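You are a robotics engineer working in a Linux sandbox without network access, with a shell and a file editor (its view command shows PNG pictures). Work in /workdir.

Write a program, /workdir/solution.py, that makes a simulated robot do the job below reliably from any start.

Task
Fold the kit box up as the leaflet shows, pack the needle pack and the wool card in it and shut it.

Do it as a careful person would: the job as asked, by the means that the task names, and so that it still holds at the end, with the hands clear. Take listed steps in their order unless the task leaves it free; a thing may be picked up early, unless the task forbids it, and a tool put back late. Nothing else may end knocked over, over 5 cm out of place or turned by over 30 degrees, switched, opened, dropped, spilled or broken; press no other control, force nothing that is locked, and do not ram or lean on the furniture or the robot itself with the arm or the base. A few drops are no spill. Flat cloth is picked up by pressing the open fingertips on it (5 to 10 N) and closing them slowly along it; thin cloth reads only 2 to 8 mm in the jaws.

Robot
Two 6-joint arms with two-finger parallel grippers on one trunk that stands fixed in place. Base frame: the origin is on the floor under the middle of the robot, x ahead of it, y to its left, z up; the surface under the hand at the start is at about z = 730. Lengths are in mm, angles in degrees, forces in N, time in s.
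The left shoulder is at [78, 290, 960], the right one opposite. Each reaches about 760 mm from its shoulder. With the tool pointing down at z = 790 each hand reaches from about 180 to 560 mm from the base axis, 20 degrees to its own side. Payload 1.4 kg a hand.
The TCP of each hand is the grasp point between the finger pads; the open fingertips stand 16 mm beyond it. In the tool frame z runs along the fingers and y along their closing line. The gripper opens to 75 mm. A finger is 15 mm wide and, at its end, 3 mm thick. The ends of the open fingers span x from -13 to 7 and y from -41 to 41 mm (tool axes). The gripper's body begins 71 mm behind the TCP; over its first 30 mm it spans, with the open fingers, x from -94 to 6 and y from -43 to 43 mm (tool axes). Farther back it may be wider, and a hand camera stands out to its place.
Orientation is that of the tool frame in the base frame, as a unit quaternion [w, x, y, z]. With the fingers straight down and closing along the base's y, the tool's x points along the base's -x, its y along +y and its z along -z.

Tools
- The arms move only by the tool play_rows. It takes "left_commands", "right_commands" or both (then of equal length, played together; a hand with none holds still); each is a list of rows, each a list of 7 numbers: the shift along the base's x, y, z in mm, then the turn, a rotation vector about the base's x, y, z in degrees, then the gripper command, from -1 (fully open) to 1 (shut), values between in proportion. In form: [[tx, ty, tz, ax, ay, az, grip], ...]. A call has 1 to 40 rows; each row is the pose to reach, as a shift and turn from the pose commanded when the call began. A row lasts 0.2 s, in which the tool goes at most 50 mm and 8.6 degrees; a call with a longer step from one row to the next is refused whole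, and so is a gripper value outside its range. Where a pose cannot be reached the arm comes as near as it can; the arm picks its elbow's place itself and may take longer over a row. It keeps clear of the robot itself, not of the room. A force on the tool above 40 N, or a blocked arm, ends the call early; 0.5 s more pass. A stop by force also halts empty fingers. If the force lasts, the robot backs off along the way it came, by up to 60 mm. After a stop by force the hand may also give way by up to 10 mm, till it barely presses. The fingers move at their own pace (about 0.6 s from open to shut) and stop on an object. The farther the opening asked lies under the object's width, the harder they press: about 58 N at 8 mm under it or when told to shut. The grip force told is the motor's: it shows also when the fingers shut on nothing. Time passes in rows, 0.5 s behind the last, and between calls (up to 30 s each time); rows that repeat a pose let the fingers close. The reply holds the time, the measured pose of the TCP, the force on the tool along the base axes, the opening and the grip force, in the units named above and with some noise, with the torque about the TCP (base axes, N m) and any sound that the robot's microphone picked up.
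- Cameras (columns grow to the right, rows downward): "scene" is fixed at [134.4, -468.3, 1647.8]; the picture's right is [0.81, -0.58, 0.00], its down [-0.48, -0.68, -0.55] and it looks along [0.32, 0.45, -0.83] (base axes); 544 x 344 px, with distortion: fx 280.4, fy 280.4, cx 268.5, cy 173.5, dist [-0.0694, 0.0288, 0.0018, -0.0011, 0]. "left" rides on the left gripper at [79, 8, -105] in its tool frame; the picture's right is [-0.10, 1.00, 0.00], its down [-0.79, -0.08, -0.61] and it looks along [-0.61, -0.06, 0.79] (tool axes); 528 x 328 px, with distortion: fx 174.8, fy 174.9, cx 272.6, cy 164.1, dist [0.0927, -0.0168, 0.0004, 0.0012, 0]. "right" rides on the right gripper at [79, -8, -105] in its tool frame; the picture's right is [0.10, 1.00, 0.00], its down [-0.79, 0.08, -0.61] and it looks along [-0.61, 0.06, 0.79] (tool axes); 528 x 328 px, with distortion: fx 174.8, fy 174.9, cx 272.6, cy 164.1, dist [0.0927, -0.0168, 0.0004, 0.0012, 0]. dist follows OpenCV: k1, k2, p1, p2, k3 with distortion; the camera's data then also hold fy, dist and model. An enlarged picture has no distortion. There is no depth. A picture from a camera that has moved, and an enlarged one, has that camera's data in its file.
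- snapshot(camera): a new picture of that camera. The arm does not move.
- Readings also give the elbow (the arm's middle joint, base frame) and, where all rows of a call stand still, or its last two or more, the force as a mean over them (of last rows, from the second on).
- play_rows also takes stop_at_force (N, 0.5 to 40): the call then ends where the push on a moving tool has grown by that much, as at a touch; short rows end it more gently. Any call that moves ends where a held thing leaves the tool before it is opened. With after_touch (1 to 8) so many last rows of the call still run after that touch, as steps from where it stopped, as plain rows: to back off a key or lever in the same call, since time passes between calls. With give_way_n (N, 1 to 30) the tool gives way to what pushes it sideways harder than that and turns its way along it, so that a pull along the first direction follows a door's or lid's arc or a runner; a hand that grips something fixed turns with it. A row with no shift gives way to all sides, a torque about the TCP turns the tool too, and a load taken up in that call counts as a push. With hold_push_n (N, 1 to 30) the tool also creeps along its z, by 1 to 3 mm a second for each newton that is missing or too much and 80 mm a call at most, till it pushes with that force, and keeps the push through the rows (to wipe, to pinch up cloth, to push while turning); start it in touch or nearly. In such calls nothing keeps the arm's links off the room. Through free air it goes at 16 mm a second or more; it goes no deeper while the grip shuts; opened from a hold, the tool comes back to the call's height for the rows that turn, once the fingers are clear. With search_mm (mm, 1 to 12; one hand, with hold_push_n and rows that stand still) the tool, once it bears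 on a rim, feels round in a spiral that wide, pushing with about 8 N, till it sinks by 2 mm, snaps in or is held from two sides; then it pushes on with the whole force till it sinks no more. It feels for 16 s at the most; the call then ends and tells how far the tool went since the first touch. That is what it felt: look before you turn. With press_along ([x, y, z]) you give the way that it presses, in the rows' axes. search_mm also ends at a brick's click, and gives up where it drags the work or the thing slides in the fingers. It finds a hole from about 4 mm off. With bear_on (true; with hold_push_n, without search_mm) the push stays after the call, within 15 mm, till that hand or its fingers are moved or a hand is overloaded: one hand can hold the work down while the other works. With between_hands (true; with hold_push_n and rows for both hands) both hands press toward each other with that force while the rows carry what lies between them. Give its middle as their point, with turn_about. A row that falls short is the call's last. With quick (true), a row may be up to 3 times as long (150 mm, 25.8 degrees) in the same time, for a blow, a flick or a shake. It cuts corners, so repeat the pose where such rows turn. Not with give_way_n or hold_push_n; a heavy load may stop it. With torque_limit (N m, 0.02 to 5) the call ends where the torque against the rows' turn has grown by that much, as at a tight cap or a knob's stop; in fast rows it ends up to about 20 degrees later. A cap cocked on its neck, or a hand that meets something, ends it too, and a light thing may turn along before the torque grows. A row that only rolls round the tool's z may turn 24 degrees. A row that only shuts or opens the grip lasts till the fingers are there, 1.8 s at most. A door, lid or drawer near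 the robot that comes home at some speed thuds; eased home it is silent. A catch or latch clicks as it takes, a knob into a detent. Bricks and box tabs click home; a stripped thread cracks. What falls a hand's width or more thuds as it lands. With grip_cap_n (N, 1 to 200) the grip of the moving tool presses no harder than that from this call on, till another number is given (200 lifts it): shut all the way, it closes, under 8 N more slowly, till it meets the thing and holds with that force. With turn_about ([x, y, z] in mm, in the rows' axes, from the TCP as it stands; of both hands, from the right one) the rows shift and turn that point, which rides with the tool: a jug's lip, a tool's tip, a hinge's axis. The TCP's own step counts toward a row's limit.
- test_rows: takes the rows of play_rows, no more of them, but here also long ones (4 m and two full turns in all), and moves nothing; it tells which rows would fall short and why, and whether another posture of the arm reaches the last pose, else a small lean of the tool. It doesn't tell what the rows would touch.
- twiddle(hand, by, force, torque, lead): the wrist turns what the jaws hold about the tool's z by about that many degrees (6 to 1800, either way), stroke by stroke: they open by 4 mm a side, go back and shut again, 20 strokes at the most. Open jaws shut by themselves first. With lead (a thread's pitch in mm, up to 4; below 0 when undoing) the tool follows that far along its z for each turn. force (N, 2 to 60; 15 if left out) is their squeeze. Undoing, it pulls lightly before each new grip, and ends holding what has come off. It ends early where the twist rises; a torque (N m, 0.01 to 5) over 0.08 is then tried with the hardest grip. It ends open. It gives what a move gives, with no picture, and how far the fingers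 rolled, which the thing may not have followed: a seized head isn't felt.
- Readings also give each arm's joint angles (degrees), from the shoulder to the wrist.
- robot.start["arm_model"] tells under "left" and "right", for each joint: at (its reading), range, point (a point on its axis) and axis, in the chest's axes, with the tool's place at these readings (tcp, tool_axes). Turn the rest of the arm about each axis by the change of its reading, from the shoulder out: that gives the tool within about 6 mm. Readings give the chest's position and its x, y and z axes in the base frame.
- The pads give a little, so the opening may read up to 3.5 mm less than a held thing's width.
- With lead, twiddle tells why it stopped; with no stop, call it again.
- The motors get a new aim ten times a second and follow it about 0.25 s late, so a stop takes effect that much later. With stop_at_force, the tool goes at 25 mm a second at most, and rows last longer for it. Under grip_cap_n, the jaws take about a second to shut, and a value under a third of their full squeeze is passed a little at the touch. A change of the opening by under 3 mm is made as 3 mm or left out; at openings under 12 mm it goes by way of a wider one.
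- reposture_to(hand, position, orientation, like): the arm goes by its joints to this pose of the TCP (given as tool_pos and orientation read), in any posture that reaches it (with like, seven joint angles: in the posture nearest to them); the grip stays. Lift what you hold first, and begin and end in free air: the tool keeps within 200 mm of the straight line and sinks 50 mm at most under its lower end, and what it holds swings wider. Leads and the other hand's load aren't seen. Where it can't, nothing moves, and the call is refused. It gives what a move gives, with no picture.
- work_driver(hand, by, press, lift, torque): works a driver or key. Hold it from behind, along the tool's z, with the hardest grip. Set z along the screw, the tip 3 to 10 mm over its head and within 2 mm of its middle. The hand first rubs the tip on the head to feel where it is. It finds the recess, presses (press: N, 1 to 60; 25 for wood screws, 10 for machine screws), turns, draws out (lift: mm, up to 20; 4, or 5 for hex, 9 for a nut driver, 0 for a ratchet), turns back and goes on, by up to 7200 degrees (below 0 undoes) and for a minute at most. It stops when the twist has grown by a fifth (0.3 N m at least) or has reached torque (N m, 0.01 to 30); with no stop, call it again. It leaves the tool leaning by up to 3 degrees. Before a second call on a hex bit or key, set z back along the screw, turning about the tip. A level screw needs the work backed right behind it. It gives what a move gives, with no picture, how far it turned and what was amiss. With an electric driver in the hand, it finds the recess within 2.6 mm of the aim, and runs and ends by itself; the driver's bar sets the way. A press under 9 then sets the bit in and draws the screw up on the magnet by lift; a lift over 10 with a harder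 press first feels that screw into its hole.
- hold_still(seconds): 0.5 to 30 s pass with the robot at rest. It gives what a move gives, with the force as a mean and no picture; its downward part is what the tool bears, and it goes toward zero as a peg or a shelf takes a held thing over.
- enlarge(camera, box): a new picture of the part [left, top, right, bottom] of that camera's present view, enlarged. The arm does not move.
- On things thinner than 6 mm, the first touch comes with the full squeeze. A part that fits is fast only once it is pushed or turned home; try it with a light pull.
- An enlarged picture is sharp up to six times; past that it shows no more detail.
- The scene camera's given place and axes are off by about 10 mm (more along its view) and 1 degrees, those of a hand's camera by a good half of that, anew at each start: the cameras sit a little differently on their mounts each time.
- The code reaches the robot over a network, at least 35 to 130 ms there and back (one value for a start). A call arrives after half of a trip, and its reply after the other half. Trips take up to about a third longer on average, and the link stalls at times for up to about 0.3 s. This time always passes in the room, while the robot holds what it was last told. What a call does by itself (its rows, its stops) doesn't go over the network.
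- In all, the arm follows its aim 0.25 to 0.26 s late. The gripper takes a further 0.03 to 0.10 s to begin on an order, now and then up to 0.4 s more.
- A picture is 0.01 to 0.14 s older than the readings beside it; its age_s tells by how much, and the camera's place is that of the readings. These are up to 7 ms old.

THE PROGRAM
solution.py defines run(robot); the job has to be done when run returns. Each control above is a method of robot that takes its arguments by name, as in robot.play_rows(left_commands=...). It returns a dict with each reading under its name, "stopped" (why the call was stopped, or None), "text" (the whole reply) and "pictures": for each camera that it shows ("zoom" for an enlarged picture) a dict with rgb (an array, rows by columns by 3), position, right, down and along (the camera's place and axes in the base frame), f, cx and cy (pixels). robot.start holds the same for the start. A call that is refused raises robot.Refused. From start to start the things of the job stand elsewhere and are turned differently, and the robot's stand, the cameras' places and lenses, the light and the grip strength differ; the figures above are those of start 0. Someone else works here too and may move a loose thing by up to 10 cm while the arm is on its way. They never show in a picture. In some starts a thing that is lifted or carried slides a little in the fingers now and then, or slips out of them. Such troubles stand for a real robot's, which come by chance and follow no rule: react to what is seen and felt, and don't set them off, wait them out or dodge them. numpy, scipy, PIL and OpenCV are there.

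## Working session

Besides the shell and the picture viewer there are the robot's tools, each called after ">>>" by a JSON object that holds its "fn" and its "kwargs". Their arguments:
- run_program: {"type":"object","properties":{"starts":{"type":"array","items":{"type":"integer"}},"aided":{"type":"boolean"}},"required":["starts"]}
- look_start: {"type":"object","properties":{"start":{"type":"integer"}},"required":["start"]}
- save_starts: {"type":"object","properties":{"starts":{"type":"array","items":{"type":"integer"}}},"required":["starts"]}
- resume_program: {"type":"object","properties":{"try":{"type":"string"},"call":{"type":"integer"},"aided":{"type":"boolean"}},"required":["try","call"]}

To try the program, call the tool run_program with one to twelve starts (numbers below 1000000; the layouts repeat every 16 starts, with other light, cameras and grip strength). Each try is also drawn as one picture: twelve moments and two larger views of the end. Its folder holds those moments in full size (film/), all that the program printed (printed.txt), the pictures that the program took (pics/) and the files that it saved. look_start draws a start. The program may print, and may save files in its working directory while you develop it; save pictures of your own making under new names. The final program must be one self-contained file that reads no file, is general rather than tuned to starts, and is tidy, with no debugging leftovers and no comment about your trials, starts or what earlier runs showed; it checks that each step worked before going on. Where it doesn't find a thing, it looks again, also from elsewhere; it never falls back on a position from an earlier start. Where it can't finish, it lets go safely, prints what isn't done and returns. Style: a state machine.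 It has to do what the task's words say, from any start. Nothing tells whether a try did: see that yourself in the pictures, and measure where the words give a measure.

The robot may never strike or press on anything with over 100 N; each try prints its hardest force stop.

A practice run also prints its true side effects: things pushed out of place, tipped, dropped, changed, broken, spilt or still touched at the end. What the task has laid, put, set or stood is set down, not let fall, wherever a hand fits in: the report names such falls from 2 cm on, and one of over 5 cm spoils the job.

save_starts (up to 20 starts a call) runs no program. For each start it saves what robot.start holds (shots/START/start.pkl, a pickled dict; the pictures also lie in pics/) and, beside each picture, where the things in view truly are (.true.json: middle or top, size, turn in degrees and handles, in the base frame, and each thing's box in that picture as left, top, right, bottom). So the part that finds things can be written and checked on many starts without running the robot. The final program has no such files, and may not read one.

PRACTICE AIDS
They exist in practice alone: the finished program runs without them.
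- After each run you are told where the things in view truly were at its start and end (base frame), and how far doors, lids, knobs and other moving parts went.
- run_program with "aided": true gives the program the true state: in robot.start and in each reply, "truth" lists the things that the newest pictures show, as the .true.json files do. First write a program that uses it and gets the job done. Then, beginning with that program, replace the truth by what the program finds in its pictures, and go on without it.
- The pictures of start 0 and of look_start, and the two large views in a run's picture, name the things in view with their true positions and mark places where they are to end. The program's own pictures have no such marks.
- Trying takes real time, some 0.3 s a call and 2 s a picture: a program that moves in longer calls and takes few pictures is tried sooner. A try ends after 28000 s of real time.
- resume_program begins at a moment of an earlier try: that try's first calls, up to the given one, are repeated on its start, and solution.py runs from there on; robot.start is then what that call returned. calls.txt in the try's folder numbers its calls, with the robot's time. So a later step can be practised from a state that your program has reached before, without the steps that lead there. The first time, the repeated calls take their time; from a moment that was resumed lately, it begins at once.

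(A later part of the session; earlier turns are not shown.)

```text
truly, at the start (base frame, mm): kit box middle [416.0, -19.0, 731.0], turned 19.0 degrees; needle pack middle [476.0, -303.0, 740.0], turned 166.0 degrees; kit box inside top [415.0, -17.0, 733.0], turned 19.0 degrees; wool card middle [447.0, 360.0, 739.0], turned -44.0 degrees; kit box lid middle [350.0, 169.0, 731.0], turned to 0.0 degrees (shut 90.0, open 0.0); kit box right lid wing middle [445.0, 206.0, 731.0], turned to 0.0 degrees (shut 90.0, open 0.0); kit box lid flap middle [319.0, 256.0, 731.0], turned to 0.0 degrees (shut 90.0, open 0.0); kit box back wall middle [382.0, 77.0, 731.0], turned to -0.0 degrees (shut 90.0, open 0.0); kit box left lid wing middle [253.0, 138.0, 731.0], turned to 0.0 degrees (shut 90.0, open 0.0); kit box right back ear middle [488.0, 114.0, 731.0], turned to 0.0 degrees (shut 90.0, open 0.0); kit box left back ear middle [276.0, 40.0, 731.0], turned to 0.0 degrees (shut 90.0, open 0.0); kit box right side middle [522.0, 18.0, 731.0], turned to -0.0 degrees (shut 90.0, open 0.0); kit box left side middle [310.0, -56.0, 731.0], turned to -0.0 degrees (shut 90.0, open 0.0); thread reel middle [527.0, -540.0, 751.0], turned -90.0 degrees; kit box front wall middle [450.0, -116.0, 731.0], turned to -0.0 degrees (shut 90.0, open 0.0); kit box right front ear middle [555.0, -79.0, 731.0], turned to -0.0 degrees (shut 90.0, open 0.0)
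truly, at the end (base frame, mm): kit box middle [400.0, -59.0, 731.0], turned 2.0 degrees; needle pack middle [397.0, -21.0, 743.0], turned -178.0 degrees; kit box inside top [400.0, -58.0, 733.0], turned 2.0 degrees; wool card middle [404.0, -77.0, 742.0], turned 2.0 degrees; kit box wall top middle [402.0, -133.0, 783.0], turned to 90.1 degrees (shut 90.0, open 0.0); yellow t-shirt middle [415.0, -810.0, 732.0], its own corners (two of the hem, then the upper outer ends) [[233.0, -945.0, 732.0], [233.0, -676.0, 735.0], [503.0, -601.0, 733.0], [503.0, -1019.0, 733.0]], the middle of its top edge [576.0, -810.0, 732.0], 100% lying open; kit box front wall middle [402.0, -136.0, 757.0], turned to 89.4 degrees (shut 90.0, open 0.0); kit box inner wall middle [402.0, -129.0, 757.0], turned to 89.1 degrees (shut 90.0, open 0.0); kit box lid flap middle [402.0, -124.0, 761.0], turned to 87.0 degrees (shut 90.0, open 0.0)
truly, parts that move: kit box lid turns from 90 (shut) to 0 (open) degrees: 0 at the start, -0.7 to 94.9 on the way, 92.7 at the end; kit box right lid wing turns from 90 (shut) to 0 (open) degrees: 0 at the start, 0 to 155.4 on the way, 88 at the end; kit box lid flap turns from 90 (shut) to 0 (open) degrees: 0 at the start, -9.7 to 151.9 on the way, 87 at the end; kit box back wall turns from 90 (shut) to 0 (open) degrees: -0 at the start, -2.1 to 90.6 on the way, 87.6 at the end; kit box left lid wing turns from 90 (shut) to 0 (open) degrees: 0 at the start, 0 to 167.2 on the way, 94.4 at the end; kit box right back ear turns from 90 (shut) to 0 (open) degrees: 0 at the start, -28 to 161.4 on the way, 89.7 at the end; kit box left back ear turns from 90 (shut) to 0 (open) degrees: 0 at the start, -44.4 to 162 on the way, 89.4 at the end; kit box right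 side turns from 90 (shut) to 0 (open) degrees: -0 at the start, -0 to 148.7 on the way, 89.7 at the end
While folding the sides up: the robot stopped a move.
While folding the sides up: the robot stopped a move.
While folding the sides up: the robot stopped a move.
While folding the wings and the flap of the lid: the robot stopped a move.
While folding the wings and the flap of the lid: the robot stopped a move.
While folding the wings and the flap of the lid: the robot stopped a move.
While folding the wings and the flap of the lid: the robot stopped a move.
The box is folded, packed and shut.

start 156: the program ran to its end; ended at 2467 s after 1184 calls; force stops 3, the hardest at 40 N; side effects: none; picture: runs/116_start156/film.png
truly, at the start (base frame, mm): kit box middle [426.0, 23.0, 731.0], turned 11.0 degrees; needle pack middle [486.0, -282.0, 740.0], turned 149.0 degrees; kit box inside top [426.0, 24.0, 733.0], turned 11.0 degrees; wool card middle [454.0, 383.0, 739.0], turned 6.0 degrees; kit box left front ear middle [335.0, -99.0, 731.0], turned to -0.0 degrees (shut 90.0, open 0.0); kit box left side middle [316.0, 1.0, 731.0], turned to -0.0 degrees (shut 90.0, open 0.0); kit box front wall middle [445.0, -78.0, 731.0], turned to -0.0 degrees (shut 90.0, open 0.0); kit box wall top middle [451.0, -106.0, 731.0], turned to -0.0 degrees (shut 90.0, open 0.0); kit box inner wall middle [456.0, -134.0, 731.0], turned to -0.0 degrees (shut 90.0, open 0.0); kit box left back ear middle [296.0, 101.0, 731.0], turned to 0.0 degrees (shut 90.0, open 0.0); kit box lid flap middle [370.0, 309.0, 731.0], turned to 0.0 degrees (shut 90.0, open 0.0); kit box back wall middle [406.0, 123.0, 731.0], turned to -0.0 degrees (shut 90.0, open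 0.0); kit box right front ear middle [555.0, -57.0, 731.0], turned to -0.0 degrees (shut 90.0, open 0.0); kit box right side middle [536.0, 44.0, 731.0], turned to -0.0 degrees (shut 90.0, open 0.0); kit box left lid wing middle [288.0, 202.0, 731.0], turned to 0.0 degrees (shut 90.0, open 0.0); kit box right back ear middle [516.0, 144.0, 731.0], turned to 0.0 degrees (shut 90.0, open 0.0)
truly, at the end (base frame, mm): kit box middle [416.0, -45.0, 731.0], turned 3.0 degrees; needle pack middle [418.0, -6.0, 743.0], turned -178.0 degrees; kit box inside top [416.0, -44.0, 733.0], turned 3.0 degrees; wool card middle [419.0, -62.0, 742.0], turned 2.0 degrees; thread reel middle [577.0, -540.0, 751.0], turned -90.0 degrees; kit box left front ear middle [363.0, -122.0, 757.0], turned to 89.6 degrees (shut 90.0, open 0.0); kit box wall top middle [420.0, -119.0, 783.0], turned to 89.6 degrees (shut 90.0, open 0.0); kit box front wall middle [420.0, -122.0, 757.0], turned to 89.4 degrees (shut 90.0, open 0.0)
truly, parts that move: kit box left front ear turns from 90 (shut) to 0 (open) degrees: -0 at the start, -49.8 to 157.3 on the way, 89.6 at the end; kit box left side turns from 90 (shut) to 0 (open) degrees: -0 at the start, -0 to 155.3 on the way, 89.7 at the end; kit box front wall turns from 90 (shut) to 0 (open) degrees: -0 at the start, -1.6 to 90.6 on the way, 89.4 at the end; kit box wall top turns from 90 (shut) to 0 (open) degrees: -0 at the start, -1.9 to 97.1 on the way, 89.6 at the end; kit box inner wall turns from 90 (shut) to 0 (open) degrees: -0 at the start, -0 to 109.9 on the way, 89.6 at the end; kit box left back ear turns from 90 (shut) to 0 (open) degrees: 0 at the start, -50.1 to 161.7 on the way, 89.7 at the end; kit box lid flap turns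 from 90 (shut) to 0 (open) degrees: 0 at the start, -8.1 to 127.2 on the way, 85 at the end; kit box back wall turns from 90 (shut) to 0 (open) degrees: -0 at the start, -2.6 to 90.6 on the way, 87.7 at the end
While folding the sides up: the robot stopped a move.
While folding the sides up: the robot stopped a move.
While folding the sides up: the robot stopped a move.
While folding the wings and the flap of the lid: the robot stopped a move.
While folding the wings and the flap of the lid: the robot stopped a move.
While folding the wings and the flap of the lid: the robot stopped a move.
The box is folded, packed and shut.

start 157: the program ran to its end; ended at 2220 s after 1122 calls; force stops 0; side effects: none; picture: runs/116_start157/film.png
truly, at the start (base frame, mm): kit box middle [437.0, -40.0, 731.0], turned -7.0 degrees; needle pack middle [436.0, -327.0, 740.0], turned -57.0 degrees; kit box inside top [438.0, -38.0, 733.0], turned -7.0 degrees; wool card middle [612.0, 381.0, 739.0], turned -78.0 degrees; kit box wall top middle [422.0, -170.0, 731.0], turned to -0.0 degrees (shut 90.0, open 0.0); kit box front wall middle [426.0, -141.0, 731.0], turned to -0.0 degrees (shut 90.0, open 0.0); kit box left front ear middle [314.0, -129.0, 731.0], turned to -0.0 degrees (shut 90.0, open 0.0); kit box inner wall middle [419.0, -198.0, 731.0], turned to -0.0 degrees (shut 90.0, open 0.0); kit box left side middle [326.0, -27.0, 731.0], turned to -0.0 degrees (shut 90.0, open 0.0); kit box right front ear middle [537.0, -154.0, 731.0], turned to -0.0 degrees (shut 90.0, open 0.0); kit box right side middle [549.0, -53.0, 731.0], turned to -0.0 degrees (shut 90.0, open 0.0); kit box left back ear middle [338.0, 74.0, 731.0], turned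 to 0.0 degrees (shut 90.0, open 0.0); kit box back wall middle [449.0, 62.0, 731.0], turned to -0.0 degrees (shut 90.0, open 0.0); kit box right back ear middle [560.0, 48.0, 731.0], turned to 0.0 degrees (shut 90.0, open 0.0); kit box lid flap middle [471.0, 250.0, 731.0], turned to 0.0 degrees (shut 90.0, open 0.0); kit box lid middle [460.0, 158.0, 731.0], turned to 0.0 degrees (shut 90.0, open 0.0)
truly, at the end (base frame, mm): kit box middle [400.0, -63.0, 731.0], turned 1.0 degrees; needle pack middle [401.0, -29.0, 743.0], turned 1.0 degrees; kit box inside top [400.0, -61.0, 733.0], turned 1.0 degrees; wool card middle [403.0, -84.0, 742.0], turned -179.0 degrees; thread reel middle [527.0, -590.0, 751.0], turned -90.0 degrees; kit box left front ear middle [344.0, -137.0, 757.0], turned to 89.6 degrees (shut 90.0, open 0.0); kit box wall top middle [402.0, -136.0, 783.0], turned to 90.3 degrees (shut 90.0, open 0.0); kit box front wall middle [402.0, -140.0, 757.0], turned to 89.4 degrees (shut 90.0, open 0.0); kit box inner wall middle [402.0, -132.0, 757.0], turned to 88.9 degrees (shut 90.0, open 0.0); kit box lid flap middle [401.0, -128.0, 755.0], turned to 84.8 degrees (shut 90.0, open 0.0)
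truly, parts that move: kit box wall top turns from 90 (shut) to 0 (open) degrees: -0 at the start, -1.7 to 97.8 on the way, 90.3 at the end; kit box front wall turns from 90 (shut) to 0 (open) degrees: -0 at the start, -2.4 to 90.6 on the way, 89.4 at the end; kit box left front ear turns from 90 (shut) to 0 (open) degrees: -0 at the start, -43.4 to 156.5 on the way, 89.6 at the end; kit box inner wall turns from 90 (shut) to 0 (open) degrees: -0 at the start, -0 to 112.1 on the way, 88.9 at the end; kit box left side turns from 90 (shut) to 0 (open) degrees: -0 at the start, -0 to 153.2 on the way, 89.7 at the end; kit box right front ear turns from 90 (shut) to 0 (open) degrees: -0 at the start, -33.2 to 157.1 on the way, 89.6 at the end; kit box right side turns from 90 (shut) to 0 (open) degrees: -0 at the start, -0 to 150.3 on the way, 89.7 at the end; kit box left back ear turns from 90 (shut) to 0 (open) degrees: 0 at the start, -43.7 to 161.3 on the way, 89.5 at the end
While folding the wings and the flap of the lid: the robot stopped a move.
While folding the wings and the flap of the lid: the robot stopped a move.
The box is folded, packed and shut.

start 158: the program ran to its end; ended at 2496 s after 1236 calls; force stops 1, the hardest at 40 N; side effects: none; picture: runs/116_start158/film.png
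truly, at the start (base frame, mm): kit box middle [452.0, -86.0, 731.0], turned -27.0 degrees; needle pack middle [579.0, -345.0, 740.0], turned -76.0 degrees; kit box inside top [453.0, -85.0, 733.0], turned -27.0 degrees; wool card middle [528.0, 324.0, 739.0], turned 37.0 degrees; kit box inner wall middle [380.0, -229.0, 731.0], turned to -0.0 degrees (shut 90.0, open 0.0); kit box wall top middle [393.0, -203.0, 731.0], turned to -0.0 degrees (shut 90.0, open 0.0); kit box left lid wing middle [453.0, 140.0, 731.0], turned to 0.0 degrees (shut 90.0, open 0.0); kit box front wall middle [406.0, -177.0, 731.0], turned to -0.0 degrees (shut 90.0, open 0.0)
truly, at the end (base frame, mm): kit box middle [414.0, -21.0, 731.0], turned 4.0 degrees; needle pack middle [408.0, 16.0, 743.0], turned 4.0 degrees; wool card middle [414.0, -38.0, 742.0], turned 5.0 degrees; kit box left front ear middle [363.0, -98.0, 757.0], turned to 89.6 degrees (shut 90.0, open 0.0)
truly, parts that move: kit box inner wall turns from 90 (shut) to 0 (open) degrees: -0 at the start, -0 to 110.8 on the way, 89.1 at the end; kit box wall top turns from 90 (shut) to 0 (open) degrees: -0 at the start, -1.7 to 96.6 on the way, 90.2 at the end; kit box left lid wing turns from 90 (shut) to 0 (open) degrees: 0 at the start, 0 to 163.6 on the way, 94.9 at the end; kit box front wall turns from 90 (shut) to 0 (open) degrees: -0 at the start, -2.1 to 90.6 on the way, 89.4 at the end; kit box left back ear turns from 90 (shut) to 0 (open) degrees: 0 at the start, -46.5 to 162.2 on the way, 89.5 at the end; kit box left side turns from 90 (shut) to 0 (open) degrees: 0 at the start, 0 to 154.2 on the way, 89.8 at the end; kit box lid turns from 90 (shut) to 0 (open) degrees: 0 at the start, -0.6 to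 94.9 on the way, 94.9 at the end; kit box back wall turns from 90 (shut) to 0 (open) degrees: -0 at the start, -1.1 to 90.6 on the way, 87.8 at the end
While folding the sides up: the robot stopped a move.
While folding the sides up: the robot stopped a move.
While folding the sides up: the robot stopped a move.
While folding the wings and the flap of the lid: the robot stopped a move.
The box is folded, packed and shut.

start 159: the program ran to its end; ended at 2345 s after 1178 calls; force stops 0; side effects: none; picture: runs/116_start159/film.png
truly, at the start (base frame, mm): kit box middle [443.0, 50.0, 731.0], turned -23.0 degrees; needle pack middle [490.0, -221.0, 740.0], turned -45.0 degrees; kit box inside top [443.0, 52.0, 733.0], turned -23.0 degrees; wool card middle [515.0, 435.0, 739.0], turned -1.0 degrees; kit box left back ear middle [379.0, 187.0, 731.0], turned to 0.0 degrees (shut 90.0, open 0.0); kit box left lid wing middle [427.0, 276.0, 731.0], turned to 0.0 degrees (shut 90.0, open 0.0); kit box left side middle [339.0, 93.0, 731.0], turned to -0.0 degrees (shut 90.0, open 0.0); kit box back wall middle [482.0, 144.0, 731.0], turned to -0.0 degrees (shut 90.0, open 0.0); kit box lid middle [520.0, 234.0, 731.0], turned to 0.0 degrees (shut 90.0, open 0.0); kit box left front ear middle [300.0, -1.0, 731.0], turned to -0.0 degrees (shut 90.0, open 0.0); kit box lid flap middle [556.0, 319.0, 731.0], turned to 0.0 degrees (shut 90.0, open 0.0); kit box front wall middle [403.0, -44.0, 731.0], turned to -0.0 degrees (shut 90.0, open 0.0); kit box right back ear middle [585.0, 100.0, 731.0], turned to 0.0 degrees (shut 90.0, open 0.0); kit box right lid wing middle [615.0, 197.0, 731.0], turned to 0.0 degrees (shut 90.0, open 0.0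); kit box wall top middle [392.0, -71.0, 731.0], turned to -0.0 degrees (shut 90.0, open 0.0); kit box right side middle [546.0, 7.0, 731.0], turned to -0.0 degrees (shut 90.0, open 0.0)
truly, at the end (base frame, mm): kit box middle [398.0, -37.0, 731.0], turned 2.0 degrees; needle pack middle [391.0, 0.0, 743.0], turned 3.0 degrees; kit box inside top [398.0, -36.0, 733.0], turned 2.0 degrees; wool card middle [405.0, -55.0, 742.0], turned 3.0 degrees; thread reel middle [577.0, -490.0, 751.0], turned -90.0 degrees; yellow t-shirt middle [465.0, -760.0, 732.0], its own corners (two of the hem, then the upper outer ends) [[283.0, -895.0, 732.0], [283.0, -626.0, 735.0], [553.0, -551.0, 733.0], [553.0, -969.0, 733.0]], the middle of its top edge [626.0, -760.0, 732.0], 100% lying open; kit box wall top middle [401.0, -111.0, 783.0], turned to 89.1 degrees (shut 90.0, open 0.0); kit box front wall middle [401.0, -114.0, 757.0], turned to 89.4 degrees (shut 90.0, open 0.0); kit box inner wall middle [400.0, -107.0, 757.0], turned to 90.1 degrees (shut 90.0, open 0.0)
truly, parts that move: kit box left back ear turns from 90 (shut) to 0 (open) degrees: 0 at the start, -42.2 to 162 on the way, 89.5 at the end; kit box left lid wing turns from 90 (shut) to 0 (open) degrees: 0 at the start, 0 to 168.1 on the way, 94.9 at the end; kit box left side turns from 90 (shut) to 0 (open) degrees: -0 at the start, -0 to 152.8 on the way, 90.8 at the end; kit box back wall turns from 90 (shut) to 0 (open) degrees: -0 at the start, -3.5 to 90.6 on the way, 87.7 at the end; kit box lid turns from 90 (shut) to 0 (open) degrees: 0 at the start, -2.2 to 94.8 on the way, 94.8 at the end; kit box left front ear turns from 90 (shut) to 0 (open) degrees: -0 at the start, -41.8 to 156.4 on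 the way, 89.6 at the end; kit box lid flap turns from 90 (shut) to 0 (open) degrees: 0 at the start, -12.9 to 133.5 on the way, 85 at the end; kit box front wall turns from 90 (shut) to 0 (open) degrees: -0 at the start, -0.9 to 90.6 on the way, 89.4 at the end
While folding the wings and the flap of the lid: the robot stopped a move.
The box is folded, packed and shut.
```

```bash
cd /workdir; ls runs/116_start152 runs/116_start152/film | head -40; ls runs/116_start152/pics | tail -12; python3 - <<'E'
from PIL import Image,ImageDraw
import glob
W=Image.new('RGB',(1600,1050))
for i,n in enumerate(range(148,160)):
    f=sorted(glob.glob(f'/workdir/runs/116_start{n}/pics/*_left.png')+glob.glob(f'/workdir/runs/116_start{n}/pics/*_right.png'),key=lambda f:int(f.split('/')[-1].split('_')[0]))
    im=Image.open(f[-1]).convert('RGB');w,h=im.size
    im=im.crop((w//2-150,0,w//2+150,262)).resize((400,350),Image.LANCZOS);ImageDraw.Draw(im).text((4,4),str(n),fill='red');W.paste(im,(400*(i%4),350*(i//4)))
W.save('/tmp/end_hand.png')
E
```

```text
runs/116_start152:
calls.txt
film
film.png
pics
printed.txt
solution.py

runs/116_start152/film:
00_0s.png
01_61s.png
02_124s.png
03_208s.png
04_328s.png
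05_508s.png
06_820s.png
07_1010s.png
08_1249s.png
09_1538s.png
10_1895s.png
11_2310s.png
949_right.json
949_right.png
951_right.json
951_right.png
961_right.json
961_right.png
980_right.json
980_right.png
982_right.json
982_right.png
984_right.json
984_right.png
```

View /tmp/end_hand.png

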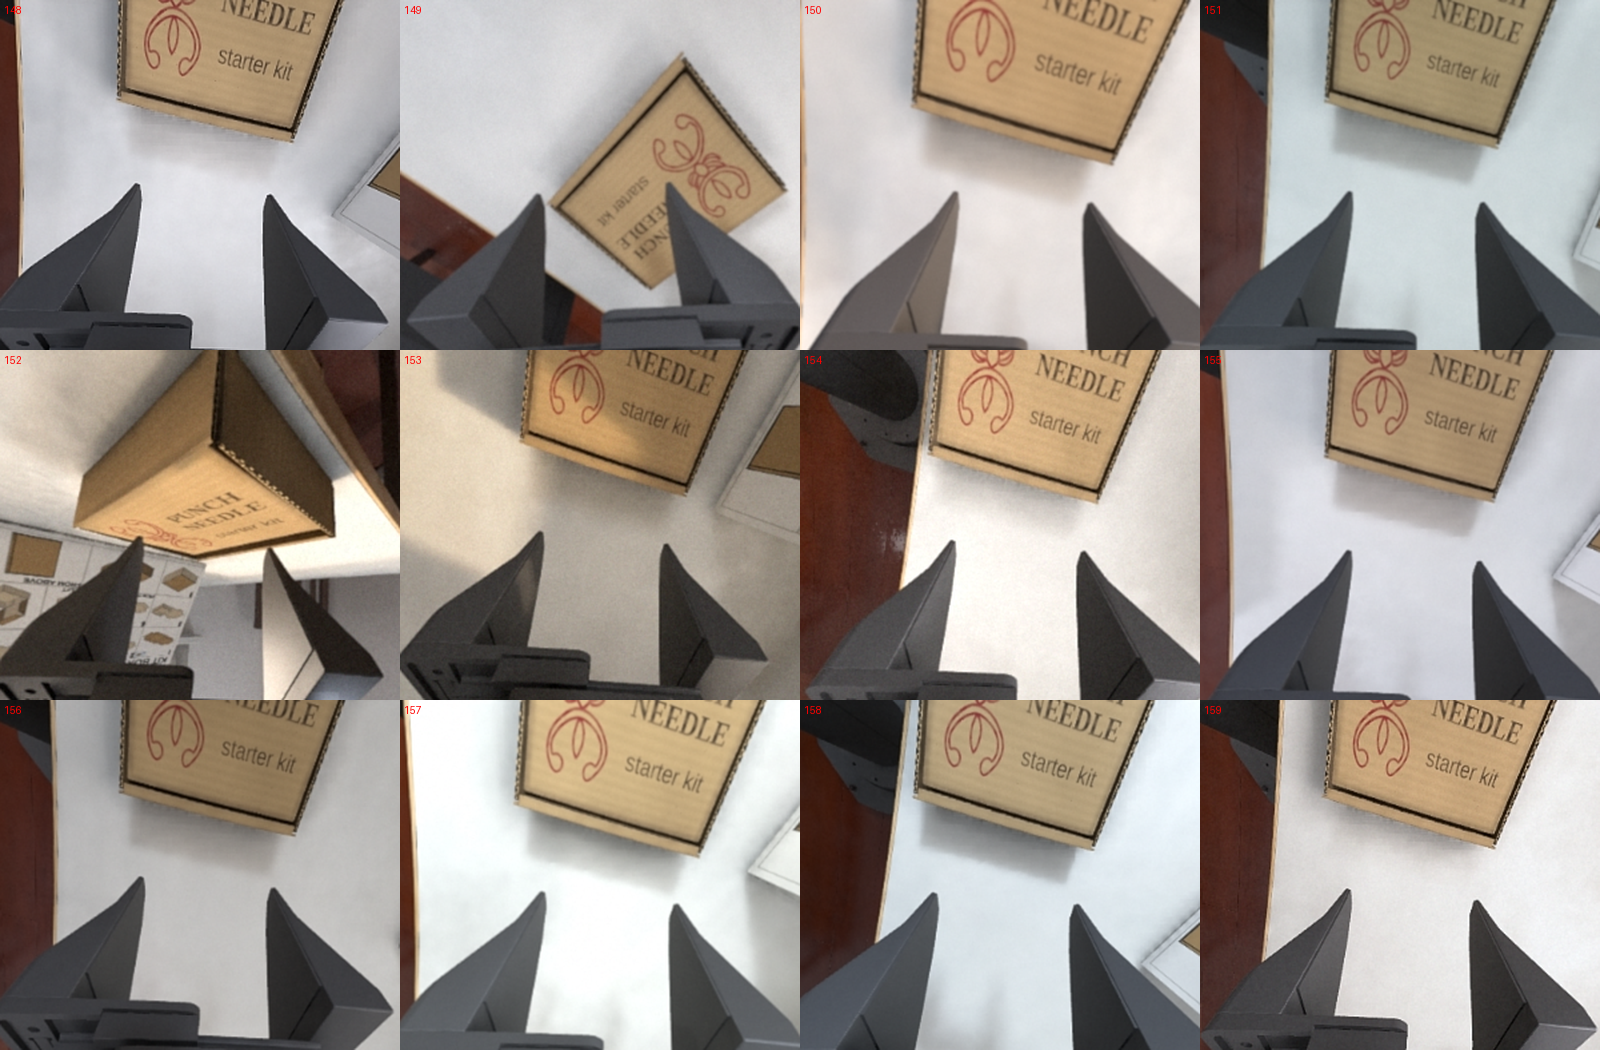

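```bash
cd /workdir; python3 - <<'E'
from PIL import Image,ImageDraw
import glob
W=Image.new('RGB',(1600,1000))
for r,(n,ks) in enumerate(((149,range(-9,-3)),(152,range(-10,-4)))):
    f=sorted(glob.glob(f'/workdir/runs/116_start{n}/pics/*_left.png')+glob.glob(f'/workdir/runs/116_start{n}/pics/*_right.png'),key=lambda f:int(f.split('/')[-1].split('_')[0]))
    L=[f[k] for k in ks]+sorted(glob.glob(f'/workdir/runs/116_start{n}/film/*'))[-2:]
    for i,p in enumerate(L):
        im=Image.open(p).convert('RGB').resize((400,250),Image.LANCZOS);ImageDraw.Draw(im).text((4,4),f'{n} {p.split("/")[-1]}',fill='red');W.paste(im,(400*(i%4),250*(2*r+i//4)))
W.save('/tmp/inside.png')
E
cmp solution.py runs/116_start152/solution.py && echo same; cat runs/116_start*/printed.txt | sort | uniq -c
```

```text
same
     12 The box is folded, packed and shut.
     17 While folding the sides up: the robot stopped a move.
     20 While folding the wings and the flap of the lid: the robot stopped a move.
      1 While locking the inner wall: the robot stopped a move.
```

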